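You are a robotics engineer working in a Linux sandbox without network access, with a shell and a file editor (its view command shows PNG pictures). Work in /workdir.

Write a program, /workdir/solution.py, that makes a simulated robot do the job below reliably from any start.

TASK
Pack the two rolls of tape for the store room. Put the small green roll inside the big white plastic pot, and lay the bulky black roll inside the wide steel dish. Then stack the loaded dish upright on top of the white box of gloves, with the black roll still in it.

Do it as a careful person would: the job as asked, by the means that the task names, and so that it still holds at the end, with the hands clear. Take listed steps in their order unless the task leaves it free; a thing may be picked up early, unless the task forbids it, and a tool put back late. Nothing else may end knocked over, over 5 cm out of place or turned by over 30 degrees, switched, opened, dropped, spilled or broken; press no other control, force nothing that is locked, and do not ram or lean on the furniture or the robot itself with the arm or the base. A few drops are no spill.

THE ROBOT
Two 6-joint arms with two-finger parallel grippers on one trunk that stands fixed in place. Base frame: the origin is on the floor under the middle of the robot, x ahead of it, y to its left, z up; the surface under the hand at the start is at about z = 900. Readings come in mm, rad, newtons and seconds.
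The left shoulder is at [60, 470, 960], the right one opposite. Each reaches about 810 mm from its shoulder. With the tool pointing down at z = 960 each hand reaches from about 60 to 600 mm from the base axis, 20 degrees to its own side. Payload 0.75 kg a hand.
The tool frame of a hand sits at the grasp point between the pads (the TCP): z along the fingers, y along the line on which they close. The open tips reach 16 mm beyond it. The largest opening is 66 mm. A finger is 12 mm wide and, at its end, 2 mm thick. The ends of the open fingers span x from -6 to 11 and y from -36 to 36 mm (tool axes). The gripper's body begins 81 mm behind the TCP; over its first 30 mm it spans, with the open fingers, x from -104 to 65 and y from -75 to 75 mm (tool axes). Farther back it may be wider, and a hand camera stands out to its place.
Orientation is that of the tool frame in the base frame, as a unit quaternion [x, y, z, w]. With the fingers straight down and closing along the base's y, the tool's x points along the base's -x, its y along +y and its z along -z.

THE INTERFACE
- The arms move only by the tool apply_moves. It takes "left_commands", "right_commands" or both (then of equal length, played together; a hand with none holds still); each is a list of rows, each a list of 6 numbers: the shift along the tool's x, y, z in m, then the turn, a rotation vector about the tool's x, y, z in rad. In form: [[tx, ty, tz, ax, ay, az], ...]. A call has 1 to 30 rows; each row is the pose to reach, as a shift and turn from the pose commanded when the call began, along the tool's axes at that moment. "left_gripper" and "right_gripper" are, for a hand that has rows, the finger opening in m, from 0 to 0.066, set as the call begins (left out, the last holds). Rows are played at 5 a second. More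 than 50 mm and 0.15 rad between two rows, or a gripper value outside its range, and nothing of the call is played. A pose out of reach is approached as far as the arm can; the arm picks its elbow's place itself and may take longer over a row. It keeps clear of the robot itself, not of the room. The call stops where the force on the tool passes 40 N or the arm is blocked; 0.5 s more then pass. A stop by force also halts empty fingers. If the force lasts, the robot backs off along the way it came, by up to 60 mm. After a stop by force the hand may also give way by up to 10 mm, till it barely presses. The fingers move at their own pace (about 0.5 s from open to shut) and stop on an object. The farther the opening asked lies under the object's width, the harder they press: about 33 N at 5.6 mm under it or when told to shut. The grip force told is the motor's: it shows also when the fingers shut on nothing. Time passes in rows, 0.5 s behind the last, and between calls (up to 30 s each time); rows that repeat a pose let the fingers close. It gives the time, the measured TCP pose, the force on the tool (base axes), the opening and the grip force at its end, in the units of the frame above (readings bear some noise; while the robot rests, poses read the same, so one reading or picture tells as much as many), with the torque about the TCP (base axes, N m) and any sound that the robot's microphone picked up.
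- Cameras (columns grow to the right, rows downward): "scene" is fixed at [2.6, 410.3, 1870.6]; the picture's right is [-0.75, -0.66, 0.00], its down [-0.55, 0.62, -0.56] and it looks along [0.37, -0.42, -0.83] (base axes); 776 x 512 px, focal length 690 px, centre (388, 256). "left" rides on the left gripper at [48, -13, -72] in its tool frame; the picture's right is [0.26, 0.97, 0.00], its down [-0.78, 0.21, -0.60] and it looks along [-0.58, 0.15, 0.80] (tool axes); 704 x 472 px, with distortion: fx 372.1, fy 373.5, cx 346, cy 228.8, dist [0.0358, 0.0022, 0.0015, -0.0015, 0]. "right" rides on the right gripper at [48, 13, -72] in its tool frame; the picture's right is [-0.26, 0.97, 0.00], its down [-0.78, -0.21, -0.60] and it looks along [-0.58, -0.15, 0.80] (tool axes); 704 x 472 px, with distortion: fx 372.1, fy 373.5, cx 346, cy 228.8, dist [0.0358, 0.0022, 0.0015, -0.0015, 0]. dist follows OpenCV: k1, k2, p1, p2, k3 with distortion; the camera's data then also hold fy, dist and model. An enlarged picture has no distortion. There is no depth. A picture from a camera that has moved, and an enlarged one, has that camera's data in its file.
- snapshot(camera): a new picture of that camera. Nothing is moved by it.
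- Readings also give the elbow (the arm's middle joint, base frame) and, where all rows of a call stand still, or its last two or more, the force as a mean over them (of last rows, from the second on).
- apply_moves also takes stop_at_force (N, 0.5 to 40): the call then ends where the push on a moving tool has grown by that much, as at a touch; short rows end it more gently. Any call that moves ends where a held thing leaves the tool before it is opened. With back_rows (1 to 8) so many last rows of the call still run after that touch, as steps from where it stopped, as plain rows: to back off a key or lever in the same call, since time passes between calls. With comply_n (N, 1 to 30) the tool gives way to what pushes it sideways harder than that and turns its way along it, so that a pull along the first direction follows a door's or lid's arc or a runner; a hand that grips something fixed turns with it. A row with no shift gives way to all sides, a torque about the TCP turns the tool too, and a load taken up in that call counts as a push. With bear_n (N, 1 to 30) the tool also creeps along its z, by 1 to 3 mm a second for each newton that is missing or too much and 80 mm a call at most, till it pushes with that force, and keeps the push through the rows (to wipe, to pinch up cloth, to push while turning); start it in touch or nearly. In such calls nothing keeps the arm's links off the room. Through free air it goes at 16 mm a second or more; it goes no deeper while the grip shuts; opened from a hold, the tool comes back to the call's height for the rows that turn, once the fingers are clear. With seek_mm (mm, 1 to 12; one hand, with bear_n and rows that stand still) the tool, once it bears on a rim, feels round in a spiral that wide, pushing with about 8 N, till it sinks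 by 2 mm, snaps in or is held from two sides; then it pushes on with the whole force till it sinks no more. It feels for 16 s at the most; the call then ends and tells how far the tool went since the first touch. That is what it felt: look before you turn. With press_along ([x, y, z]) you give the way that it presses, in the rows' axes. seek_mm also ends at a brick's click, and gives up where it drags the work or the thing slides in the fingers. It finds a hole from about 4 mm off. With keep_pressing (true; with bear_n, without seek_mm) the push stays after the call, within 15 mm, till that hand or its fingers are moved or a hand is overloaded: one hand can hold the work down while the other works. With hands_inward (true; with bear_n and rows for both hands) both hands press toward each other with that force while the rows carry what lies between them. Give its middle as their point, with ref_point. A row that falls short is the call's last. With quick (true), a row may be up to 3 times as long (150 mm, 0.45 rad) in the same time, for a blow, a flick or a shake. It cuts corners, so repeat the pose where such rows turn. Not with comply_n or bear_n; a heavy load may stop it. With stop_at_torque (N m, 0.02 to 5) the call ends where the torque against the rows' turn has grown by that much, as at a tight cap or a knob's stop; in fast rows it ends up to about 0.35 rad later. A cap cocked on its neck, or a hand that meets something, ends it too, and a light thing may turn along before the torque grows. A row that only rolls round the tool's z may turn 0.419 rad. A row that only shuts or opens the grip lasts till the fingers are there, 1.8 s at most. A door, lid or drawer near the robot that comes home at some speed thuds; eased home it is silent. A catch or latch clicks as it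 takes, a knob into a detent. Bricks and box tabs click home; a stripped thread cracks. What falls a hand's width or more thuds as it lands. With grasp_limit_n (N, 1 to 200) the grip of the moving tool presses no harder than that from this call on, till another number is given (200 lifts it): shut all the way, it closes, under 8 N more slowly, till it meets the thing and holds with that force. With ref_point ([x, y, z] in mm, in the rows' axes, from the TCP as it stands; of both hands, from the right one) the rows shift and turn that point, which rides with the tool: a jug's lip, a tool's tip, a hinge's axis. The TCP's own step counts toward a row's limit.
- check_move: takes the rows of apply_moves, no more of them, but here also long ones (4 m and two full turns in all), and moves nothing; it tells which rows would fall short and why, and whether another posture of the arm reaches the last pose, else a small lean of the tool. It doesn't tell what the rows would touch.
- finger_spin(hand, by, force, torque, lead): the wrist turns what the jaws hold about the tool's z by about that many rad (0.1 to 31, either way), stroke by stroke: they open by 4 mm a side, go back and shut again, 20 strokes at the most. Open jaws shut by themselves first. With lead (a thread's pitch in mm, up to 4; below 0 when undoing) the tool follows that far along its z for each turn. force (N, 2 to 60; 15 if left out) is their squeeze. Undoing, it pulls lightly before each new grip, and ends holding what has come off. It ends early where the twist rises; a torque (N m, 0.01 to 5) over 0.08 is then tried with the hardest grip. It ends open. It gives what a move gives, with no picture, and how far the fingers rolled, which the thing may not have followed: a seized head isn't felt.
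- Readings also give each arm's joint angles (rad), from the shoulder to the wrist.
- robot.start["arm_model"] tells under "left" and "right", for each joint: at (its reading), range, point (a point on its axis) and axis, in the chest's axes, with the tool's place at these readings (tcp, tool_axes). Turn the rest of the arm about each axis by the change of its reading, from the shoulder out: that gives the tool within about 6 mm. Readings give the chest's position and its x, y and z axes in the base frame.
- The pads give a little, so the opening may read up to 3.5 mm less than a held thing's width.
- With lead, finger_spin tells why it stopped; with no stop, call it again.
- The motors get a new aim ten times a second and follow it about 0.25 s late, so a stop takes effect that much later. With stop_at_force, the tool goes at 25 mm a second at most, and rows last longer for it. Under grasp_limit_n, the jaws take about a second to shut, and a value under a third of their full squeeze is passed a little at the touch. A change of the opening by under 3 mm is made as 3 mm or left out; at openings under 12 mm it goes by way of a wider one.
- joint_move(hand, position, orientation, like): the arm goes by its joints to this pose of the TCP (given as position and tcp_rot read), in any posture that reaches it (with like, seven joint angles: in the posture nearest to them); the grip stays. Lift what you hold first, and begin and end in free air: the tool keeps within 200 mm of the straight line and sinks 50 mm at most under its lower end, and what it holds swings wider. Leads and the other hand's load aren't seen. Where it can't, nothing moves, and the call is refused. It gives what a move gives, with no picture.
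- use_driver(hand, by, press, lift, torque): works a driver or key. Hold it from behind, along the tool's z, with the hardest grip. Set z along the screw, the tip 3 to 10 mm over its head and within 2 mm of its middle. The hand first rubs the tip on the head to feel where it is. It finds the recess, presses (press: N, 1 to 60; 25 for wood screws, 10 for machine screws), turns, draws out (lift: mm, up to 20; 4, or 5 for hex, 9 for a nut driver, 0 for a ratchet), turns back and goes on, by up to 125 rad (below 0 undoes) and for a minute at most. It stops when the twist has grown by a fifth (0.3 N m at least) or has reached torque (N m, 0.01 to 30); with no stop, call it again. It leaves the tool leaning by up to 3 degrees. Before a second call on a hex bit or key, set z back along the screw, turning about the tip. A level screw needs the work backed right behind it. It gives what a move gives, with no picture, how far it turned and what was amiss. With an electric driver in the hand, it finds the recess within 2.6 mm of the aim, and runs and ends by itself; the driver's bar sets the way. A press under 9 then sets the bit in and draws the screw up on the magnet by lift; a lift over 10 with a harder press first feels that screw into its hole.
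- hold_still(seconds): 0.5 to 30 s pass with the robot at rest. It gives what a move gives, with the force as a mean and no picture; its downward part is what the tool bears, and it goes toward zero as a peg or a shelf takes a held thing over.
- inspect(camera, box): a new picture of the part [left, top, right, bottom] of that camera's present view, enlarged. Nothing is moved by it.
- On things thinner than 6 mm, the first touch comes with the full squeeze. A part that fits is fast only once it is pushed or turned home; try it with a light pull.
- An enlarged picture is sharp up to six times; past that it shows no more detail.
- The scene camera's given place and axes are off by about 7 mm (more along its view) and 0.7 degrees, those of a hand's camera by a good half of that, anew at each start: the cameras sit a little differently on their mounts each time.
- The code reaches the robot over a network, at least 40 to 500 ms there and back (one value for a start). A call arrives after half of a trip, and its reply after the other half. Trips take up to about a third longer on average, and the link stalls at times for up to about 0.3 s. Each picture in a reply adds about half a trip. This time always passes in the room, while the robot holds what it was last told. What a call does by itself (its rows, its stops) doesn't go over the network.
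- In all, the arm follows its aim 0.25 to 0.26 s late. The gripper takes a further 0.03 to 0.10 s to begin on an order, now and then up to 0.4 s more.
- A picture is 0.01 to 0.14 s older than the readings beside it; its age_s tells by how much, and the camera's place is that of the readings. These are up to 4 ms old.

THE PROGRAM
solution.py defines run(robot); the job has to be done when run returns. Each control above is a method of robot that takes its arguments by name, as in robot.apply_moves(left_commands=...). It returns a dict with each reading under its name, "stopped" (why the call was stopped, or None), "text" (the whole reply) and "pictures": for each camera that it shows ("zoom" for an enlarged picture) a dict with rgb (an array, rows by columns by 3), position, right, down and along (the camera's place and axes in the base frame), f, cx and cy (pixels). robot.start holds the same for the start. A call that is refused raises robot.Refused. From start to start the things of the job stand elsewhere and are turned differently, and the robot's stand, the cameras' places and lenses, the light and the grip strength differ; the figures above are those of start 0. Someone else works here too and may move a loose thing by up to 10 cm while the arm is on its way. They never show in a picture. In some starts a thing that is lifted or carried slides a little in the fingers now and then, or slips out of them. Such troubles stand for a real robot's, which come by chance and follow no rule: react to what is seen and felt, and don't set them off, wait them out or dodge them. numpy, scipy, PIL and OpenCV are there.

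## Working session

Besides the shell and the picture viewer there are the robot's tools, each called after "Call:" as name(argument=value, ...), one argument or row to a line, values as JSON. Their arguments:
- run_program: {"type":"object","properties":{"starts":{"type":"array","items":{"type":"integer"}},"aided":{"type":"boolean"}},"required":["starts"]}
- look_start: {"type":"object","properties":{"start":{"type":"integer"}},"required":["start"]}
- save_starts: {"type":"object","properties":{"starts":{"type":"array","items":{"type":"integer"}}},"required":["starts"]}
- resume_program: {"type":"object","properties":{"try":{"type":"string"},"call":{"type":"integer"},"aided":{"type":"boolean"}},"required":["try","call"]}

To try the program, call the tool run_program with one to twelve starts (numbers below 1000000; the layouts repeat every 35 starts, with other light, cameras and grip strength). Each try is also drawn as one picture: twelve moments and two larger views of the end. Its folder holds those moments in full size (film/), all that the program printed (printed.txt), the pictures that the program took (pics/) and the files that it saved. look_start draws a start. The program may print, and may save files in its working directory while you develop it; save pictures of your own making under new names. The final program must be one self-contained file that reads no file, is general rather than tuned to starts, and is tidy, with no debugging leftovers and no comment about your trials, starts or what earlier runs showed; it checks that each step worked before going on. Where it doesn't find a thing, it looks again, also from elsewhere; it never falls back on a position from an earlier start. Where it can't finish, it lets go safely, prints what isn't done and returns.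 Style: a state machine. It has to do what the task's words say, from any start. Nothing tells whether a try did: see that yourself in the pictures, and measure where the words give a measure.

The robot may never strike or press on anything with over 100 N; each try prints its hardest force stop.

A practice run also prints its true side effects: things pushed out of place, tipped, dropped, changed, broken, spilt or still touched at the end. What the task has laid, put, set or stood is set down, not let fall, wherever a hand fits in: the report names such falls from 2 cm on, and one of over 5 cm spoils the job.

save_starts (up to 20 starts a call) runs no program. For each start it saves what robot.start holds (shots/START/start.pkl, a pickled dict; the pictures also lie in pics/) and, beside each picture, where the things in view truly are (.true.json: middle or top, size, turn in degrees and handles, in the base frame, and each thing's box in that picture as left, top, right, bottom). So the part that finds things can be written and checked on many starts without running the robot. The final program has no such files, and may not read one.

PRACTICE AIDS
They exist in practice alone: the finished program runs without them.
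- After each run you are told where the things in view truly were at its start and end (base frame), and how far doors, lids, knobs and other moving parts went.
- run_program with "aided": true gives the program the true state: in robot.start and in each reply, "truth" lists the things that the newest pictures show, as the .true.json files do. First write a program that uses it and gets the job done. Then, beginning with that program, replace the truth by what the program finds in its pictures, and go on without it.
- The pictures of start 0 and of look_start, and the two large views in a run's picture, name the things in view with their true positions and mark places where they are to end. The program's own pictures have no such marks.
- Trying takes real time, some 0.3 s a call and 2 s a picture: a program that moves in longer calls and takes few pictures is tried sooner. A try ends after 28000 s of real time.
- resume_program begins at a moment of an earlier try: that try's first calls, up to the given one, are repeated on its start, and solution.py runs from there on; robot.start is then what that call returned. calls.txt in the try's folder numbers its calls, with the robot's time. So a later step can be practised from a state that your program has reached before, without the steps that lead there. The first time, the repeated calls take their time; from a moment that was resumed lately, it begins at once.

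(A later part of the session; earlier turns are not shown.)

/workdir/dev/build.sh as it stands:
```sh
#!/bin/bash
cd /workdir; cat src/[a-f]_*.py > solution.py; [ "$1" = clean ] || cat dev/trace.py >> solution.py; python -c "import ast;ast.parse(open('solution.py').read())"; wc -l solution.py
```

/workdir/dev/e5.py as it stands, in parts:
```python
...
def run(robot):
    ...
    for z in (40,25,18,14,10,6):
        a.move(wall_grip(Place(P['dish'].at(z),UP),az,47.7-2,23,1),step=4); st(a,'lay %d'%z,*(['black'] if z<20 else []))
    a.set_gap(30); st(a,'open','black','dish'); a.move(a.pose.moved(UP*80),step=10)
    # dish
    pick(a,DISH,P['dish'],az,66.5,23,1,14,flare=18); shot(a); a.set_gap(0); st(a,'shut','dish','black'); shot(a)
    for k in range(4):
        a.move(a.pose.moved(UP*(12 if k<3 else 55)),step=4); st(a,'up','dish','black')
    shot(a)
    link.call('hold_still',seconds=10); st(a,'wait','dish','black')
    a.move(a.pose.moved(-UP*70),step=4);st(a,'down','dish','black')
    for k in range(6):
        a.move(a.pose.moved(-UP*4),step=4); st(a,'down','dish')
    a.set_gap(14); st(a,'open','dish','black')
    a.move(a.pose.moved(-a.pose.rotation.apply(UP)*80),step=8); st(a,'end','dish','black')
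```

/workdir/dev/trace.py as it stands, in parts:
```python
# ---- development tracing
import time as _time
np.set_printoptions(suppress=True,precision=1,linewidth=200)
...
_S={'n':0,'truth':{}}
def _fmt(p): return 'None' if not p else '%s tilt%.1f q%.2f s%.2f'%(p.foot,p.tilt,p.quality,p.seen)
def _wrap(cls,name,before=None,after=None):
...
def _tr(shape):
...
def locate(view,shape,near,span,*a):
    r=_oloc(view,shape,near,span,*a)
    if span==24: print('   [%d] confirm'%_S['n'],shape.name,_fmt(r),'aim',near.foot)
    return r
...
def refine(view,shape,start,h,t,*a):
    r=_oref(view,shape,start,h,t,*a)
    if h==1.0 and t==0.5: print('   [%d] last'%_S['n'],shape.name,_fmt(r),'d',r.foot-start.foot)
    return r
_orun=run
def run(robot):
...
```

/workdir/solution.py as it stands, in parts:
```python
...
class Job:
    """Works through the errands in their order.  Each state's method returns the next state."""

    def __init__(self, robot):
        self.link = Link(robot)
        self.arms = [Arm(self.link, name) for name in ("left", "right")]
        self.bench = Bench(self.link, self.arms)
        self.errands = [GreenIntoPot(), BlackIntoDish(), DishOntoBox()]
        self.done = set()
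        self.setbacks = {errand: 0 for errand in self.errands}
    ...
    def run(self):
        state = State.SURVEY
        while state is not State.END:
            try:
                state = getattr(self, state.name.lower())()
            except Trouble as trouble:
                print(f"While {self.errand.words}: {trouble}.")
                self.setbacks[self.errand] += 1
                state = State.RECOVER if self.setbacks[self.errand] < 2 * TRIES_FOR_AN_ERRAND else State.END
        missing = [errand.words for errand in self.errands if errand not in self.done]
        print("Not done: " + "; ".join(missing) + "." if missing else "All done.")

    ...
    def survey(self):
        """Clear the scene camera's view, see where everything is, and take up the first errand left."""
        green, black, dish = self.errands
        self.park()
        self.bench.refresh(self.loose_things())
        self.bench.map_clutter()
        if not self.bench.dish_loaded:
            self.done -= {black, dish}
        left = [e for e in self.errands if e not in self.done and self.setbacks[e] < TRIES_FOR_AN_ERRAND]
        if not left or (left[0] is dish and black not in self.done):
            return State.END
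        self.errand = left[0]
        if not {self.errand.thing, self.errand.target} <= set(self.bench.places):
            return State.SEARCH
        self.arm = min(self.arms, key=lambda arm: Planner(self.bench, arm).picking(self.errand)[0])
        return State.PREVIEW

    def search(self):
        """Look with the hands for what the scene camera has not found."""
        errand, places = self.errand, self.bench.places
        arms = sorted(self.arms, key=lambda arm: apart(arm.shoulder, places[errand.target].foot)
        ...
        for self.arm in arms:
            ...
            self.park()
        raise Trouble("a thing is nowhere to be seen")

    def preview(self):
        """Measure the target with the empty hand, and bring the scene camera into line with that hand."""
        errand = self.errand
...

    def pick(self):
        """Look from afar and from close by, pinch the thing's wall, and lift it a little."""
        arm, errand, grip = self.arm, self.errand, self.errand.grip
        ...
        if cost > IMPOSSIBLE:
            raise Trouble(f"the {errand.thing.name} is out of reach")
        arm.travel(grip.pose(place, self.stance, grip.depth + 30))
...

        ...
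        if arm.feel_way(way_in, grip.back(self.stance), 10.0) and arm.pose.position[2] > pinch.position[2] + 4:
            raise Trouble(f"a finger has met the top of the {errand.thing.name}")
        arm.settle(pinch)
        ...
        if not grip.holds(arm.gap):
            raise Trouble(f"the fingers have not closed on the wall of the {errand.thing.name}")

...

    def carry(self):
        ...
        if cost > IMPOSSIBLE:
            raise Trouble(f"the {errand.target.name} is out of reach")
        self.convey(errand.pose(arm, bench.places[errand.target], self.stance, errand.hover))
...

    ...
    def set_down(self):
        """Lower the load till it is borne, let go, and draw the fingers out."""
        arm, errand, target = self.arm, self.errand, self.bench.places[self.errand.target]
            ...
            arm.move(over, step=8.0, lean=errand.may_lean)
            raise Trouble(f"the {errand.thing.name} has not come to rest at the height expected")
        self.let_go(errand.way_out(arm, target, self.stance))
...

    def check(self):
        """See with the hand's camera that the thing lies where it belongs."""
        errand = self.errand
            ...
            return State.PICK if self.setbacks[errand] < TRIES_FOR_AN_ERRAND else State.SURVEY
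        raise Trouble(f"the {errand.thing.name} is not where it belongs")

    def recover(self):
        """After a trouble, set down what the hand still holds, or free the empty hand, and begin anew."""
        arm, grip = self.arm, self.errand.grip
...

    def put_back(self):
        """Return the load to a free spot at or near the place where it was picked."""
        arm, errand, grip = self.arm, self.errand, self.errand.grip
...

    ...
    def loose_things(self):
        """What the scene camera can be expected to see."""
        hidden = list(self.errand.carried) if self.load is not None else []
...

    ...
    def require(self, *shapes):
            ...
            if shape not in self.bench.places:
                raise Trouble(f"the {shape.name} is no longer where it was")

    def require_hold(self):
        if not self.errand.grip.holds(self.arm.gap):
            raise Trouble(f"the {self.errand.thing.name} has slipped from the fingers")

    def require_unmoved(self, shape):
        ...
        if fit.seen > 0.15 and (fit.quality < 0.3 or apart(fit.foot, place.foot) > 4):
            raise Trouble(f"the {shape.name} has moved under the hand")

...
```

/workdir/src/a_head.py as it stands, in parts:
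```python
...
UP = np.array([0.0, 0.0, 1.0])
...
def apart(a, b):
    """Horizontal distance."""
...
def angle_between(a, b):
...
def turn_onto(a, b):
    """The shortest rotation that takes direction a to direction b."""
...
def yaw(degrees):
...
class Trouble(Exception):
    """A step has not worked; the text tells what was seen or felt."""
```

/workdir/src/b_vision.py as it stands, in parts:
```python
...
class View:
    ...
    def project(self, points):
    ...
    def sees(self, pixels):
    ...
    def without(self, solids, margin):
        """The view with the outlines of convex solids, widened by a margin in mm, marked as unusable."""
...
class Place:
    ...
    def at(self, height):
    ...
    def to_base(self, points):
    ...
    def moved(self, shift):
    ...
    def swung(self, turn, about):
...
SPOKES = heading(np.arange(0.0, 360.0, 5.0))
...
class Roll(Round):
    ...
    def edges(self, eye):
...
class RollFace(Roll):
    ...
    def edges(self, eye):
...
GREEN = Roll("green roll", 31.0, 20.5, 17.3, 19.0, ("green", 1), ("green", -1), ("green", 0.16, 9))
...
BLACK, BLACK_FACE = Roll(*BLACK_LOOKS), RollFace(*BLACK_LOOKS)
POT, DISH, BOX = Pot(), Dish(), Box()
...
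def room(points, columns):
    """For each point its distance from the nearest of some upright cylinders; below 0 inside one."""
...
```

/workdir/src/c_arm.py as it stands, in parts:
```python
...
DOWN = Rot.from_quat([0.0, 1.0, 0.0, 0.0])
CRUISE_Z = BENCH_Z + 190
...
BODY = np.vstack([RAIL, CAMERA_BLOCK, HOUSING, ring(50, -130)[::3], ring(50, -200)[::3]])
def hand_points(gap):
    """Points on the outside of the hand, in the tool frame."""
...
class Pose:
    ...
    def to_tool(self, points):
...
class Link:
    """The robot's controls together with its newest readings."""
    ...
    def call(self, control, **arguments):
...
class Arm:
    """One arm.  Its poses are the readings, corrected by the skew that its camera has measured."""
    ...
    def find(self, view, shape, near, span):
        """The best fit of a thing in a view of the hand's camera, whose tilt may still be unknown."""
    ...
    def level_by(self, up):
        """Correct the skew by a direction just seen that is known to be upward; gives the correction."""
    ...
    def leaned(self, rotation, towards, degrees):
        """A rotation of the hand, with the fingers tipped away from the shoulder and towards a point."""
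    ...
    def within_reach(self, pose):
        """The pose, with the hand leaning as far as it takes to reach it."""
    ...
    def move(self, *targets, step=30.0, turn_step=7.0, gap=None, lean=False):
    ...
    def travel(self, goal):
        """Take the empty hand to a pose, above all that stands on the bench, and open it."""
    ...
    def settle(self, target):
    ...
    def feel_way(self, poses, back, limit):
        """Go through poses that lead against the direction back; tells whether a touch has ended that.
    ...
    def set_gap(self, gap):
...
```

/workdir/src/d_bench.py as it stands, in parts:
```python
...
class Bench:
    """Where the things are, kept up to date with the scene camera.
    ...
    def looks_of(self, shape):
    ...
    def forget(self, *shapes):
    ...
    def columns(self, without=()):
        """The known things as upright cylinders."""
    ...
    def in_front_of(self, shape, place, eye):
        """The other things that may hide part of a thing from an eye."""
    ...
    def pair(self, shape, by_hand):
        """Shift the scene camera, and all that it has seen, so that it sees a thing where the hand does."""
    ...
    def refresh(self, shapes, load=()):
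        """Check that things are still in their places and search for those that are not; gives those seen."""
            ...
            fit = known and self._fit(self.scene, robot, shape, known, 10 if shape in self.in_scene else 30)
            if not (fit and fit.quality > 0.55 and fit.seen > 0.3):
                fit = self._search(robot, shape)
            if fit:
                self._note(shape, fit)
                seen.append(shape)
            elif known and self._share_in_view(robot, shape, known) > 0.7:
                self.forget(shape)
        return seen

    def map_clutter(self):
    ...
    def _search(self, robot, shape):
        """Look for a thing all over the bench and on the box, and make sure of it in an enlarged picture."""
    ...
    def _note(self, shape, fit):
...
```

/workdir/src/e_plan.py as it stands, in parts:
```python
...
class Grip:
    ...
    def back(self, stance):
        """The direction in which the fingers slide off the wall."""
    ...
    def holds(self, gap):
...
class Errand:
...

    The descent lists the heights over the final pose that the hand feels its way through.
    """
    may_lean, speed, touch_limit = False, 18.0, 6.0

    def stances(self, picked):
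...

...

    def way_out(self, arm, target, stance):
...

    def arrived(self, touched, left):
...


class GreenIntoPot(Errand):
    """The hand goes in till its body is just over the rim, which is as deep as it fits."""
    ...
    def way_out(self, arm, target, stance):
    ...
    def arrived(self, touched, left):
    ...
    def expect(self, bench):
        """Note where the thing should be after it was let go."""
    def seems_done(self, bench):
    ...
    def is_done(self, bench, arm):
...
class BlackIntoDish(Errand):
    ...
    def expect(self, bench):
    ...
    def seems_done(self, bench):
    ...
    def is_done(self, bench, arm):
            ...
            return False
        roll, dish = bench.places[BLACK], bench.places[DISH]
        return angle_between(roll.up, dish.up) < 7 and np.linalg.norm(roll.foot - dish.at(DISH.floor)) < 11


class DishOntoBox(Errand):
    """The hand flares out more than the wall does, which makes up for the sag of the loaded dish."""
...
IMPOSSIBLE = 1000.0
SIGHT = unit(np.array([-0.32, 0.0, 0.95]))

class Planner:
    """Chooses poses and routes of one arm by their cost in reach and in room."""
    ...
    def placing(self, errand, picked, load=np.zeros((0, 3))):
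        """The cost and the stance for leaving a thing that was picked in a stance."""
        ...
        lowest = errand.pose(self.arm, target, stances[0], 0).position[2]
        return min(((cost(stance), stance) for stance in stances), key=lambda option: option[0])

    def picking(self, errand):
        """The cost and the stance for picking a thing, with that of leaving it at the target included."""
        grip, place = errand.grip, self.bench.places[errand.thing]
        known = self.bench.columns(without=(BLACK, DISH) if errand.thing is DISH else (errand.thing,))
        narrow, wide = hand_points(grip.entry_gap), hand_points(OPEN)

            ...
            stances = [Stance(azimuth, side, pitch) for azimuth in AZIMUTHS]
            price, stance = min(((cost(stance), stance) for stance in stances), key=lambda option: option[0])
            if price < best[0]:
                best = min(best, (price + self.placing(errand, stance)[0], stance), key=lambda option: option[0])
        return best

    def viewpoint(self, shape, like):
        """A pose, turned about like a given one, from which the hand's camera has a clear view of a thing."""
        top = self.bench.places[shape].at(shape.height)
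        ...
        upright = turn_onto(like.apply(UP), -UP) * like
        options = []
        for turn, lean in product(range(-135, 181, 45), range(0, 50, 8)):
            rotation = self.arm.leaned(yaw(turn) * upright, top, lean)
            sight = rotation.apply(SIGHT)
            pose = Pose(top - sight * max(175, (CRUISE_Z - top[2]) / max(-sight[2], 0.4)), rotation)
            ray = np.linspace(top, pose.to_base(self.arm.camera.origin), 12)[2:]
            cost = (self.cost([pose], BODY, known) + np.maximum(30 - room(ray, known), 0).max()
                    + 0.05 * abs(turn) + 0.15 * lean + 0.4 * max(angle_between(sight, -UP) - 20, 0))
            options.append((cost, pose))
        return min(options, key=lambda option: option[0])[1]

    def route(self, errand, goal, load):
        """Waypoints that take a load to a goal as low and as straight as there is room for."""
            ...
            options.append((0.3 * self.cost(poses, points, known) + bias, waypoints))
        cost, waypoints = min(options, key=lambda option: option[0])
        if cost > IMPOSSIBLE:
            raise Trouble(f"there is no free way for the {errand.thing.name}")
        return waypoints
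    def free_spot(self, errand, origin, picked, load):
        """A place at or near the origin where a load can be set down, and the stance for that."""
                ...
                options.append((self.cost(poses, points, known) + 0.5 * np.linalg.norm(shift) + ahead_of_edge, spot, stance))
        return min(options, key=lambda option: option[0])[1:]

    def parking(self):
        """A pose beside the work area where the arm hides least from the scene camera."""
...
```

```bash
cd /workdir; cat > src/f_job.py <<'EOF'


# ----------------------------------------------------------------------------- state machine

class State(Enum):
    SURVEY = auto()
    SEARCH = auto()
    PREVIEW = auto()
    PICK = auto()
    CARRY = auto()
    AIM = auto()
    SET_DOWN = auto()
    CHECK = auto()
    RECOVER = auto()
    PUT_BACK = auto()
    FINISH = auto()
    END = auto()


LOOKOUTS = [(x, y) for y in (260, 60, 430) for x in (340, 480)]
TRIES_FOR_AN_ERRAND = 8


class Job:
    """Works through the errands in their order.  Each state's method returns the next state."""

    def __init__(self, robot):
        self.link = Link(robot)
        self.arms = [Arm(self.link, name) for name in ("left", "right")]
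        self.bench = Bench(self.link, self.arms)
        self.errands = [GreenIntoPot(), BlackIntoDish(), DishOntoBox()]
        self.done = set()
        self.setbacks = {errand: 0 for errand in self.errands}
        self.errand, self.arm = self.errands[0], self.arms[0]
        self.stance = self.load = self.origin = None

    def run(self):
        state = State.SURVEY
        while state is not State.END:
            try:
                state = getattr(self, state.name.lower())()
            except Trouble as trouble:
                print(f"While {self.errand.words}: {trouble}.")
                self.setbacks[self.errand] += 1
                state = State.RECOVER if self.setbacks[self.errand] < 2 * TRIES_FOR_AN_ERRAND else State.END
        missing = [errand.words for errand in self.errands if errand not in self.done]
        print("Not done: " + "; ".join(missing) + "." if missing else "All done.")

    @property
    def planner(self):
        return Planner(self.bench, self.arm)

    # The states.

    def survey(self):
        """Clear the scene camera's view, see where everything is, and take up the first errand left."""
        _, black, dish = self.errands
        self.park()
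        self.bench.refresh(self.loose_things())
        self.bench.map_clutter()
        if not self.bench.dish_loaded:
            self.done -= {black, dish}
        left = [e for e in self.errands if e not in self.done and self.setbacks[e] < TRIES_FOR_AN_ERRAND]
        if not left or (left[0] is dish and black not in self.done):
            return State.END
        self.errand = left[0]
        if not {self.errand.thing, self.errand.target} <= set(self.bench.places):
            return State.SEARCH
        self.arm = min(self.arms, key=lambda arm: Planner(self.bench, arm).picking(self.errand)[0])
        return State.PREVIEW

    def search(self):
        """Look with the hands for what the scene camera has not found."""
        errand, places = self.errand, self.bench.places
        arms = sorted(self.arms, key=lambda arm: apart(arm.shoulder, places[errand.target].foot)
                      if errand.target in places else 0)
        for self.arm in arms:
            for x, y in LOOKOUTS:
                self.arm.travel(self.arm.within_reach(Pose(np.array([x, y * self.arm.side, CRUISE_Z + 110]), DOWN)))
                view = self.arm.view()
                for shape in {errand.thing, errand.target} - set(places):
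                    self.discover(view, shape)
                if {errand.thing, errand.target} <= set(places):
                    return State.SURVEY
            self.park()
        raise Trouble("a thing is nowhere to be seen")

    def preview(self):
        """Measure the target with the empty hand, and bring the scene camera into line with that hand."""
        errand = self.errand
        _, picked = self.planner.picking(errand)
        _, stance = self.planner.placing(errand, picked)
        place = self.look_at(errand.target, errand.grip.rotation(stance))
        self.bench.refresh([errand.target])
        self.bench.pair(errand.target, place)
        return State.CHECK if errand.seems_done(self.bench) else State.PICK

    def pick(self):
        """Look from afar and from close by, pinch the thing's wall, and lift it a little."""
        arm, errand, grip = self.arm, self.errand, self.errand.grip
        _, self.stance = self.planner.picking(errand)
        place = self.look_at(errand.thing, grip.rotation(self.stance))
        cost, self.stance = self.planner.picking(errand)
        if cost > IMPOSSIBLE:
            raise Trouble(f"the {errand.thing.name} is out of reach")
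        arm.travel(grip.pose(place, self.stance, grip.depth + 30))
        place = self.measure(errand.thing, 14)
        if place is None:
            raise Trouble(f"the {errand.thing.name} is no longer under the hand")

        entry, pinch = (grip.pose(place, self.stance, off) for off in (grip.depth + 14, 0))
        arm.move(entry, step=6.0, gap=grip.entry_gap)
        arm.settle(entry)
        self.require_unmoved(errand.carried[-1])
        way_in = [grip.pose(place, self.stance, off) for off in (grip.depth + 3, grip.depth - 6, 0)]
        if arm.feel_way(way_in, grip.back(self.stance), 10.0) and arm.pose.position[2] > pinch.position[2] + 4:
            raise Trouble(f"a finger has met the top of the {errand.thing.name}")
        arm.settle(pinch)
        arm.set_gap(0.0)
        if not grip.holds(arm.gap):
            raise Trouble(f"the fingers have not closed on the wall of the {errand.thing.name}")

        self.origin = place
        self.load = np.vstack([pinch.to_tool(self.bench.places[s].to_base(s.hull)) for s in errand.carried])
        self.bench.forget(*errand.carried)
        arm.move(pinch.moved(38 * UP), step=6.0, lean=errand.may_lean)
        self.require_hold()
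        return State.CARRY

    def carry(self):
        """Bring the load to the target, so far aside that the hand's camera can see past it."""
        errand = self.errand
        self.bench.refresh(self.loose_things(), [self.arm.pose.to_base(self.load)])
        self.require(errand.target)
        cost, self.stance = self.planner.placing(errand, self.stance, self.load)
        if cost > IMPOSSIBLE:
            raise Trouble(f"the {errand.target.name} is out of reach")
        self.convey(self.planner.glance(errand, self.stance, self.load, self.view_past_load(), errand.glimpse))
        return State.AIM

    def aim(self):
        """Find the target once more, if need be from farther off, and line the load up with it."""
        errand, places = self.errand, self.bench.places
        before = places[errand.target]
        if not self.find_target(24):
            places[errand.target] = before
            self.convey(self.planner.glance(errand, self.stance, self.load, self.view_past_load(), 1.0))
            if not self.find_target(110):
                raise Trouble(f"the {errand.target.name} is not seen under the hand")
        if apart(before.foot, places[errand.target].foot) > 20:
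            self.setbacks[errand] += 1
            return State.CARRY if self.setbacks[errand] < TRIES_FOR_AN_ERRAND else State.RECOVER
        hover = errand.pose(self.arm, places[errand.target], self.stance, errand.hover)
        self.convey(hover)
        self.arm.settle(hover)
        return State.SET_DOWN

    def set_down(self):
        """Lower the load till it is borne, let go, and draw the fingers out."""
        arm, errand, target = self.arm, self.errand, self.bench.places[self.errand.target]
        over, final = (errand.pose(arm, target, self.stance, height) for height in (errand.hover, 0))
        descent = [errand.pose(arm, target, self.stance, height) for height in errand.descent]
        touched = arm.feel_way(descent, UP, errand.touch_limit)
        self.require_hold()
        if not errand.arrived(touched, arm.pose.position[2] - final.position[2]):
            arm.move(over, step=8.0, lean=errand.may_lean)
            raise Trouble(f"the {errand.thing.name} has not come to rest at the height expected")
        self.let_go(errand.way_out(arm, target, self.stance))
        errand.expect(self.bench)
        return State.CHECK

    def check(self):
        """See with the hand's camera that the thing lies where it belongs."""
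        errand = self.errand
        for _ in range(2):
            self.look_at(errand.to_check, self.arm.pose.rotation)
            if errand.is_done(self.bench, self.arm):
                self.done.add(errand)
                return State.FINISH if len(self.done) == len(self.errands) else State.SURVEY
        if errand.seems_done(self.bench):
            self.setbacks[errand] += 1
            return State.PICK if self.setbacks[errand] < TRIES_FOR_AN_ERRAND else State.SURVEY
        raise Trouble(f"the {errand.thing.name} is not where it belongs")

    def recover(self):
        """After a trouble, set down what the hand still holds, or free the empty hand, and begin anew."""
        arm, grip = self.arm, self.errand.grip
        self.link.call("hold_still", seconds=1.5)
        if self.load is not None and grip.holds(arm.gap):
            return State.PUT_BACK
        self.load = None
        if self.stance and arm.pose.position[2] < CRUISE_Z - 20:
            arm.set_gap(max(arm.gap, grip.release_gap))
            arm.move(arm.pose.moved(40 * grip.back(self.stance)), step=8.0, lean=True)
        return State.SURVEY

    def put_back(self):
        """Return the load to a free spot at or near the place where it was picked."""
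        arm, errand, grip = self.arm, self.errand, self.errand.grip
        spot, self.stance = self.planner.free_spot(errand, self.origin, self.stance, self.load)
        self.convey(grip.pose(spot.moved(45 * UP), self.stance))
        arm.feel_way([grip.pose(spot.moved(h * UP), self.stance) for h in range(30, -19, -4)], UP, errand.touch_limit)
        self.let_go([arm.pose.moved(grip.back(self.stance) * (grip.depth + 30))])
        return State.SURVEY

    def finish(self):
        self.park()
        return State.END

    # Moving.

    def park(self):
        for arm in self.arms:
            pose = Planner(self.bench, arm).parking()
            if np.linalg.norm(arm.pose.position - pose.position) > 30:
                arm.travel(pose)

    def convey(self, goal):
        waypoints = self.planner.route(self.errand, goal, self.load)
        self.arm.move(*waypoints, step=self.errand.speed, turn_step=5.0, lean=self.errand.may_lean)
        self.require_hold()

    def let_go(self, way_out):
        self.arm.set_gap(self.errand.grip.release_gap)
        self.load = None
        self.arm.move(*way_out, step=8.0)

    # Checking.

    def require(self, *shapes):
        for shape in shapes:
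            if shape not in self.bench.places:
                raise Trouble(f"the {shape.name} is no longer where it was")

    def require_hold(self):
        if not self.errand.grip.holds(self.arm.gap):
            raise Trouble(f"the {self.errand.thing.name} has slipped from the fingers")

    def require_unmoved(self, shape):
        place, view = self.bench.places[shape], self.arm.view()
        view = view.without(self.bench.in_front_of(shape, place, view.origin), 2)
        fit = refine(view, BLACK_FACE if shape is BLACK else shape, place, 1.0, 0.5)
        if fit.seen > 0.15 and (fit.quality < 0.3 or apart(fit.foot, place.foot) > 4):
            raise Trouble(f"the {shape.name} has moved under the hand")

    # Looking.

    def loose_things(self):
        """What the scene camera can be expected to see."""
        hidden = list(self.errand.carried) if self.load is not None else []
        hidden += [GREEN] if self.errands[0] in self.done else []
        return [shape for shape in (BLACK, DISH, BOX, POT, GREEN) if shape not in hidden]

    def look_at(self, shape, like):
        """Measure a thing from above; where that fails, from another side and over a wider span."""
        self.require(shape)
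        place = None
        for pose, span in zip(self.planner.viewpoints(shape, like), (50, 110, 110)):
            self.arm.travel(pose)
            place = self.measure(shape, span)
            if place and self.arm.camera.measured:
                break
        if place is None:
            raise Trouble(f"the {self.arm.name} hand does not see the {shape.name} where it was")
        return place

    def measure(self, shape, span):
        """Fit a thing in a picture of the empty hand, and level the arm by it; gives None if it is not there.

        A loaded dish is found by way of its roll.
        """
        arm, places = self.arm, self.bench.places
        view = arm.view()
        first = BLACK if shape is DISH and self.bench.dish_loaded else shape
        fits = {first: self.spot(view, first, places[first], span)}
        if fits[first] is None:
            return None
        if first is not shape:
            fits[DISH] = self.dish_round(view, fits[BLACK], span)
            if fits[DISH] is None:
                return None
        clear = fits[first].quality > 0.65 and fits[first].seen > 0.4
        if clear and fits[first].tilt < (4.5 if arm.levelled else 9.0):
            turn = arm.level_by(fits[first].up)
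            fits = {s: fit.swung(turn, arm.pose.position) for s, fit in fits.items()}
        places.update(fits)
        return places[shape]

    def spot(self, view, shape, near, span):
        view = view.without(self.bench.in_front_of(shape, near, view.origin), 2)
        place = self.arm.find(view, self.bench.looks_of(shape), near, span)
        return place if place and place.quality > 0.5 and place.seen > 0.25 else None

    def dish_round(self, view, roll, span):
        """The dish in which a roll has just been seen."""
        places, view = self.bench.places, view.without([roll.to_base(BLACK.hull)], 2)
        offset = (places[DISH].foot - places[BLACK].foot) * (1, 1, 0) if span < 20 else np.zeros(3)
        near = replace(roll, foot=roll.at(-DISH.floor) + offset)
        fit = locate(view, DISH, near, 4 if span < 20 else 8, 1.0, 0.5)
        if fit and fit.quality > 0.6 and fit.seen > 0.15:
            return fit
        return near if span < 20 else self.spot(view, DISH, replace(near, up=UP), 30)

    def discover(self, view, shape):
        for candidate in survey(view, shape, self.bench.level):
            place = self.spot(view, shape, candidate, 30)
            if place and place.quality > 0.65 and place.seen > 0.5:
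                turn = turn_onto(place.up, UP) if place.tilt < 9 else Rot.identity()
                self.bench.places[shape] = place.swung(turn, self.arm.pose.position)
                return

    def view_past_load(self):
        return self.arm.view().without([self.arm.pose.to_base(self.load)], 3)

    def find_target(self, span):
        """Look for the target past the load, else with the scene camera; tells whether it was seen."""
        shape, places = self.errand.target, self.bench.places
        aim = places[shape]
        fit = locate(self.view_past_load(), shape, aim, span, 2.0, 0.7, aim.turn + np.array(shape.turn_play))
        if fit and fit.quality > 0.55 and fit.seen > (0.15 if span < 50 else 0.4):
            places[shape] = replace(aim.moved((fit.foot - aim.foot) * (1, 1, 0)), turn=fit.turn)
            return True
        return bool(self.bench.refresh([shape], [self.arm.pose.to_base(self.load)]))


def run(robot):
    Job(robot).run()
EOF
python - <<'EOF'
def sub(path,a,b,n=1):
    s=open(path).read(); assert s.count(a)>=1,(path,a); open(path,'w').write(s.replace(a,b,n))
e='/workdir/src/e_plan.py'
sub(e,'''    The descent lists the heights over the final pose that the hand feels its way through.
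    """
    may_lean, speed, touch_limit = False, 18.0, 6.0
''','''    The glimpse is the share of the target that has to show past the load for the last aim.
    The descent lists the heights over the final pose that the hand feels its way through.
    """
    may_lean, speed, touch_limit, glimpse = False, 18.0, 6.0, 0.4
''')
sub(e,'''        roll, dish = bench.places[BLACK], bench.places[DISH]
        return angle_between(roll.up, dish.up) < 7 and np.linalg.norm(roll.foot - dish.at(DISH.floor)) < 11''',
'''        roll, dish = bench.places[BLACK], bench.places[DISH]
        return roll.tilt < 8 and np.linalg.norm(roll.foot - dish.at(DISH.floor)) < 11''')
sub(e,'''        known = self.bench.columns(without=(BLACK, DISH) if errand.thing is DISH else (errand.thing,))
''','''        nested = errand.thing in (BLACK, DISH) and self.bench.dish_loaded
        known = self.bench.columns(without=(BLACK, DISH) if nested else (errand.thing,))
''')
sub(e,'''    def viewpoint(self, shape, like):
        """A pose, turned about like a given one, from which the hand's camera has a clear view of a thing."""''',
'''    def viewpoints(self, shape, like):
        """Poses from which the hand's camera has a clear view of a thing, first those turned like a given one."""''')
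sub(e,'''        options = []
        for turn, lean in product(range(-135, 181, 45), range(0, 50, 8)):
            rotation = self.arm.leaned(yaw(turn) * upright, top, lean)
            sight = rotation.apply(SIGHT)
            pose = Pose(top - sight * max(175, (CRUISE_Z - top[2]) / max(-sight[2], 0.4)), rotation)
            ray = np.linspace(top, pose.to_base(self.arm.camera.origin), 12)[2:]
            cost = (self.cost([pose], BODY, known) + np.maximum(30 - room(ray, known), 0).max()
                    + 0.05 * abs(turn) + 0.15 * lean + 0.4 * max(angle_between(sight, -UP) - 20, 0))
            options.append((cost, pose))
        return min(options, key=lambda option: option[0])[1]
''','''
        def option(turn, lean):
            rotation = self.arm.leaned(yaw(turn) * upright, top, lean)
            sight = rotation.apply(SIGHT)
            pose = Pose(top - sight * max(175, (CRUISE_Z - top[2]) / max(-sight[2], 0.4)), rotation)
            ray = np.linspace(top, pose.to_base(self.arm.camera.origin), 12)[2:]
            return (self.cost([pose], BODY, known) + np.maximum(30 - room(ray, known), 0).max()
                    + 0.05 * abs(turn) + 0.15 * lean + 0.4 * max(angle_between(sight, -UP) - 20, 0)), pose

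        options = [cheapest(option(turn, lean) for lean in range(0, 50, 8)) for turn in range(-135, 181, 45)]
        return [pose for cost, pose in sorted(options, key=lambda option: option[0]) if cost < IMPOSSIBLE]

    def glance(self, errand, stance, load, view, share):
        """The pose nearest to the hover from which a share of the target shows in a view like the present one."""
        target, here = self.bench.places[errand.target], self.arm.pose
        hover = errand.pose(self.arm, target, stance, errand.hover)
        outline = target.to_base(np.vstack([edge.points for edge in errand.target.edges(1000 * UP)]))
        points, known = np.vstack([hand_points(errand.grip.wall), load]), self.bench.columns()

        def option(shift):
            pose = hover.moved(shift)
            shown = view.sees(view.project(here.to_base(pose.to_tool(outline)))).mean()
            return 100 * max(share - shown, 0) + 0.1 * np.linalg.norm(shift) + 0.3 * self.cost([pose], points, known), pose

        asides = [np.zeros(3)] + [distance * s for distance in (20, 40, 70, 110) for s in SPOKES[::6]]
        return cheapest(option(aside + rise * UP) for aside in asides for rise in (0, 30, 80))[1]
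''')
sub(e,'''class Planner:''','''def cheapest(options):
    return min(options, key=lambda option: option[0])


class Planner:''')
sub(e,"return min(((cost(stance), stance) for stance in stances), key=lambda option: option[0])","return cheapest((cost(stance), stance) for stance in stances)")
sub(e,"price, stance = min(((cost(stance), stance) for stance in stances), key=lambda option: option[0])","price, stance = cheapest((cost(stance), stance) for stance in stances)")
sub(e,"best = min(best, (price + self.placing(errand, stance)[0], stance), key=lambda option: option[0])","best = cheapest([best, (price + self.placing(errand, stance)[0], stance)])")
sub(e,"cost, waypoints = min(options, key=lambda option: option[0])","cost, waypoints = cheapest(options)")
sub(e,"return min(options, key=lambda option: option[0])[1:]","return cheapest(options)[1:]")
sub(e,"        if cost > IMPOSSIBLE:\n            raise Trouble(f\"there is no free way","        if cost > 0.9 * IMPOSSIBLE:\n            raise Trouble(f\"there is no free way")
d='/workdir/src/d_bench.py'
sub(d,'''            if not (fit and fit.quality > 0.55 and fit.seen > 0.3):
                fit = self._search(robot, shape)
            if fit:
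                self._note(shape, fit)
                seen.append(shape)
            elif''','''            if not (fit and fit.quality > 0.55 and fit.seen > 0.3):
                fit = self._search(robot, shape)
            if fit:
                if not known or fit.seen > 0.6 or (fit.quality > 0.7 and apart(fit.foot, known.foot) > 30):
                    self._note(shape, fit)
                elif apart(fit.foot, known.foot) > 15:
                    continue
                seen.append(shape)
            elif''')
t='/workdir/dev/trace.py'
sub(t,"    if span==24: print('   [%d] confirm'%_S['n'],shape.name,_fmt(r),'aim',near.foot)","    if a[:2] in ((2.0,0.7),(1.0,0.5)): print('   [%d] confirm'%_S['n'],shape.name,_fmt(r),'aim',near.foot,span,_tr(shape))")
sub(t,"    if h==1.0 and t==0.5: print","    if h==1.0 and t==0.5 and _sys._getframe(1).f_code.co_name=='require_unmoved': print")
sub(t,"import time as _time","import sys as _sys")
sub(t,"_orun=run","""_wrap(Planner,'glance',after=lambda s,r,e,st,l,v,sh:print('   glance',sh,r.position-e.pose(s.arm,s.bench.places[e.target],st,e.hover).position))
_orun=run""")
EOF
grep -n "0.3 \* self.cost" src/e_plan.py; dev/build.sh
```

```text
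250:            return 100 * max(share - shown, 0) + 0.1 * np.linalg.norm(shift) + 0.3 * self.cost([pose], points, known), pose
275:            options.append((0.3 * self.cost(poses, points, known) + bias, waypoints))
1692 solution.py
```

```bash
cd /workdir; sed -i 's/if cost > 0.9 \* IMPOSSIBLE:/if cost > IMPOSSIBLE:/' src/e_plan.py; dev/build.sh
```

```text
1692 solution.py
```

Call:
run_program(
  starts=[2,3,4],
  aided=true,
)

```text
start 2: the program ran to its end; ended at 415 s after 269 calls; force stops 12, the hardest at 40 N; side effects: none; picture: runs/011_start2/film.png
truly, at the start (base frame, mm): insulating tape middle [435.0, 306.0, 909.0], turned 162.0 degrees; waste water pot middle [289.0, 227.0, 965.0], turned 8.0 degrees; duct tape middle [315.0, -313.0, 924.0], turned -7.0 degrees; parts dish top [311.0, -38.0, 914.0], turned -32.0 degrees; steel parts dish middle [311.0, -38.0, 921.0], turned -32.0 degrees; box of nitrile gloves middle [540.0, 70.0, 933.0], turned -90.0 degrees; coarse filter middle [565.0, -455.0, 950.0], turned -99.0 degrees; beaker middle [550.0, 400.0, 947.0], turned -90.0 degrees; absolute filter middle [545.0, -360.0, 950.0], turned -86.0 degrees; salt pot middle [570.0, 510.0, 930.0], turned -90.0 degrees; weighing dish middle [530.0, 615.0, 912.0], turned -90.0 degrees; clogged filter middle [570.0, -270.0, 950.0], turned -77.0 degrees; memory card middle [530.0, -180.0, 902.0], turned -78.0 degrees; flask of salt water middle [690.0, 390.0, 972.0], turned -90.0 degrees
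truly, at the end (base frame, mm): insulating tape middle [294.0, 216.0, 913.0], turned 163.0 degrees; waste water pot middle [286.0, 227.0, 965.0], turned 6.0 degrees; duct tape middle [309.0, -30.0, 938.0], turned -13.0 degrees; parts dish top [309.0, -32.0, 914.0], turned -23.0 degrees; steel parts dish middle [309.0, -32.0, 921.0], turned -23.0 degrees; box of nitrile gloves middle [544.0, 61.0, 933.0], turned -90.0 degrees; coarse filter middle [565.0, -455.0, 950.0], turned -99.0 degrees; absolute filter middle [545.0, -360.0, 950.0], turned -86.0 degrees; weighing dish middle [530.0, 615.0, 912.0], turned -90.0 degrees; clogged filter middle [570.0, -270.0, 950.0], turned -77.0 degrees; salt pot middle [570.0, 510.0, 930.0], turned -90.0 degrees; beaker middle [550.0, 400.0, 947.0], turned -90.0 degrees
truly, parts that move: cleaner spray trigger turns from 0 (shut) to 20 (open) degrees: -0 at the start, -0 to -0 on the way, -0 at the end; lab balance tare button slides from 0 (shut) to 2 (open) mm: -0 at the start, -0 to -0 on the way, -0 at the end; generator switch turns from -12 (shut) to 12 (open) degrees: -12 at the start, -12 to -12 on the way, -12 at the end; top drawer slides from 0 (shut) to 475 (open) mm: 0 at the start, 0 to 0 on the way, 0 at the end; fan speed dial turns from -120 (shut) to 120 (open) degrees: -120 at the start, -120 to -120 on the way, -120 at the end; second drawer slides from 0 (shut) to 475 (open) mm: 0 at the start, 0 to 0 on the way, 0 at the end; fan switch turns from -12 (shut) to 12 (open) degrees: -12 at the start, -12 to -12 on the way, -12 at the end; generator head turns from 0 (shut) to 100 (open) degrees: -0 at the start, -0 to -0 on the way, -0 at the end
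he commanded pose is now the measured one.
While stacking the loaded dish on the box of gloves: the left arm was stopped: stopped in row 4 (left hand): the force on the tool passed its limit at 40 N (the readings are from after the stop); the commanded pose is now the measured one.
While stacking the loaded dish on the box of gloves: the left arm was stopped: stopped in row 4 (left hand): the force on the tool passed its limit at 40 N (the readings are from after the stop); the commanded pose is now the measured one.
While stacking the loaded dish on the box of gloves: the left arm was stopped: stopped in row 4 (left hand): the force on the tool passed its limit at 40 N (the readings are from after the stop); the commanded pose is now the measured one.
While stacking the loaded dish on the box of gloves: the left arm was stopped: stopped in row 4 (left hand): the force on the tool passed its limit at 40 N (the readings are from after the stop); the commanded pose is now the measured one.
While stacking the loaded dish on the box of gloves: the left arm was stopped: stopped in row 7 (left hand): the force on the tool passed its limit at 40 N (the readings are from after the stop); the commanded pose is now the measured one.
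While stacking the loaded dish on the box of gloves: the left arm was stopped: stopped in row 4 (left hand): the force on the tool passed its limit at 40 N (the readings are from after the stop); the commanded pose is now the measured one.
While stacking the loaded dish on the box of gloves: the left arm was stopped: stopped in row 4 (left hand): the force on the tool passed its limit at 40 N (the readings are from after the stop); the commanded pose is now the measured one.
While stacking the loaded dish on the box of gloves: the left arm was stopped: stopped in row 4 (left hand): the force on the tool passed its limit at 40 N (the readings are from after the stop); the commanded pose is now the measured one.
While stacking the loaded dish on the box of gloves: the left arm was stopped: stopped in row 6 (left hand): the force on the tool passed its limit at 40 N (the readings are from after the stop); the commanded pose is now the measured one.
While stacking the loaded dish on the box of gloves: the left arm was stopped: stopped in row 6 (left hand): the force on the tool passed its limit at 40 N (the readings are from after the stop); the commanded pose is now the measured one.
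Not done: stacking the loaded dish on the box of gloves.

start 3: the program ran to its end; ended at 217 s after 149 calls; force stops 0; side effects: none; picture: runs/011_start3/film.png
truly, at the start (base frame, mm): insulating tape middle [457.0, 373.0, 909.0], turned -62.0 degrees; waste water pot middle [303.0, 209.0, 965.0], turned -26.0 degrees; duct tape middle [304.0, -313.0, 924.0], turned -96.0 degrees; parts dish top [355.0, -65.0, 914.0], turned 42.0 degrees; steel parts dish middle [355.0, -65.0, 921.0], turned 42.0 degrees; box of nitrile gloves middle [540.0, 70.0, 933.0], turned -90.0 degrees; coarse filter middle [565.0, -455.0, 950.0], turned -99.0 degrees; beaker middle [550.0, 400.0, 947.0], turned -90.0 degrees; absolute filter middle [545.0, -360.0, 950.0], turned -86.0 degrees; salt pot middle [570.0, 510.0, 930.0], turned -90.0 degrees; weighing dish middle [530.0, 615.0, 912.0], turned -90.0 degrees; clogged filter middle [570.0, -270.0, 950.0], turned -77.0 degrees; memory card middle [530.0, -180.0, 902.0], turned -78.0 degrees; flask of salt water middle [690.0, 390.0, 972.0], turned -90.0 degrees
truly, at the end (base frame, mm): insulating tape middle [314.0, 209.0, 913.0], turned -14.0 degrees; waste water pot middle [303.0, 210.0, 965.0], turned -26.0 degrees; duct tape middle [539.0, 73.0, 1004.0], turned -120.0 degrees; parts dish top [537.0, 70.0, 980.0], turned 47.0 degrees; steel parts dish middle [537.0, 70.0, 987.0], turned 47.0 degrees; box of nitrile gloves middle [540.0, 70.0, 933.0], turned -90.0 degrees; beaker middle [550.0, 400.0, 947.0], turned -90.0 degrees; salt pot middle [570.0, 510.0, 930.0], turned -90.0 degrees; weighing dish middle [530.0, 615.0, 912.0], turned -90.0 degrees; coarse filter middle [565.0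, -455.0, 950.0], turned -99.0 degrees
truly, parts that move: lab balance tare button slides from 0 (shut) to 2 (open) mm: -0 at the start, -0 to -0 on the way, -0 at the end; lab balance side door slides from 0 (shut) to 108 (open) mm: 0 at the start, 0 to 0 on the way, 0 at the end; generator switch turns from -12 (shut) to 12 (open) degrees: -12 at the start, -12 to -12 on the way, -12 at the end; top drawer slides from 0 (shut) to 475 (open) mm: 0 at the start, 0 to 0 on the way, 0 at the end; fan speed dial turns from -120 (shut) to 120 (open) degrees: -120 at the start, -120 to -120 on the way, -120 at the end; second drawer slides from 0 (shut) to 475 (open) mm: 0 at the start, 0 to 0 on the way, 0 at the end; fan switch turns from -12 (shut) to 12 (open) degrees: -12 at the start, -12 to -12 on the way, -12 at the end; generator head turns from 0 (shut) to 100 (open) degrees: -0 at the start, -0 to -0 on the way, -0 at the end
All done.

start 4: the program ran to its end; ended at 596 s after 401 calls; force stops 6, the hardest at 40 N; side effects: none; picture: runs/011_start4/film.png
truly, at the start (base frame, mm): insulating tape middle [609.0, 161.0, 909.0], turned -177.0 degrees; waste water pot middle [354.0, 132.0, 965.0], turned -168.0 degrees; duct tape middle [333.0, -289.0, 924.0], turned -162.0 degrees; parts dish top [367.0, -104.0, 914.0], turned 93.0 degrees; steel parts dish middle [367.0, -104.0, 921.0], turned 93.0 degrees; box of nitrile gloves middle [540.0, -30.0, 933.0], turned -90.0 degrees; absolute filter middle [545.0, -460.0, 950.0], turned -86.0 degrees; weighing dish middle [530.0, 515.0, 912.0], turned -90.0 degrees; coarse filter middle [565.0, -555.0, 950.0], turned -99.0 degrees; clogged filter middle [570.0, -370.0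, 950.0], turned -77.0 degrees; salt pot middle [570.0, 410.0, 930.0], turned -90.0 degrees; beaker middle [550.0, 300.0, 947.0], turned -90.0 degrees; spare jar middle [430.0, 750.0, 939.0], turned -90.0 degrees; memory card middle [530.0, -280.0, 902.0], turned -78.0 degrees; stirring spoon middle [590.0, 660.0, 907.0], turned -83.0 degrees
truly, at the end (base frame, mm): insulating tape middle [359.0, 133.0, 913.0], turned -179.0 degrees; waste water pot middle [348.0, 135.0, 965.0], turned -171.0 degrees; duct tape middle [539.0, -36.0, 1004.0], turned -167.0 degrees; parts dish top [539.0, -33.0, 980.0], turned 92.0 degrees; steel parts dish middle [539.0, -33.0, 987.0], turned 92.0 degrees; box of nitrile gloves middle [541.0, -29.0, 933.0], turned -90.0 degrees; absolute filter middle [545.0, -460.0, 950.0], turned -86.0 degrees; weighing dish middle [530.0, 515.0, 912.0], turned -90.0 degrees; coarse filter middle [565.0, -555.0, 950.0], turned -99.0 degrees; clogged filter middle [570.0, -370.0, 950.0], turned -77.0 degrees; salt pot middle [570.0, 410.0, 930.0], turned -90.0 degrees; beaker middle [550.0, 300.0, 947.0], turned -90.0 degrees; memory card middle [530.0, -280.0, 902.0], turned -78.0 degrees; stirring spoon middle [590.0, 660.0, 907.0], turned -83.0 degrees
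truly, parts that move: cleaner spray trigger turns from 0 (shut) to 20 (open) degrees: -0 at the start, -0 to -0 on the way, -0 at the end; generator head turns from 0 (shut) to 100 (open) degrees: -0 at the start, -0 to -0 on the way, -0 at the end; generator switch turns from -12 (shut) to 12 (open) degrees: -12 at the start, -12 to -12 on the way, -12 at the end; top drawer slides from 0 (shut) to 475 (open) mm: 0 at the start, 0 to 0 on the way, 0 at the end; fan speed dial turns from -120 (shut) to 120 (open) degrees: -120 at the start, -120 to -120 on the way, -120 at the end; fan switch turns from -12 (shut) to 12 (open) degrees: -12 at the start, -12 to -12 on the way, -12 at the end; second drawer slides from 0 (shut) to 475 (open) mm: 0 at the start, 0 to 0 on the way, 0 at the end
While putting the green roll inside the pot: the green roll is no longer under the hand.
While laying the black roll inside the dish: the dish is not seen under the hand.
While stacking the loaded dish on the box of gloves: the right arm was stopped: stopped in row 4 (right hand): the force on the tool passed its limit at 40 N (the readings are from after the stop); the commanded pose is now the measured one.
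While stacking the loaded dish on the box of gloves: the right arm was stopped: stopped in row 4 (right hand): the force on the tool passed its limit at 40 N (the readings are from after the stop); the commanded pose is now the measured one.
While stacking the loaded dish on the box of gloves: the right arm was stopped: stopped in row 4 (right hand): the force on the tool passed its limit at 40 N (the readings are from after the stop); the commanded pose is now the measured one.
While stacking the loaded dish on the box of gloves: the right arm was stopped: stopped in row 7 (right hand): the force on the tool passed its limit at 40 N (the readings are from after the stop); the commanded pose is now the measured one.
While stacking the loaded dish on the box of gloves: the right arm was stopped: stopped in row 4 (right hand): the force on the tool passed its limit at 40 N (the readings are from after the stop); the commanded pose is now the measured one.
While stacking the loaded dish on the box of gloves: the right arm was stopped: stopped in row 4 (right hand): the force on the tool passed its limit at 40 N (the readings are from after the stop); the commanded pose is now the measured one.
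All done.
```

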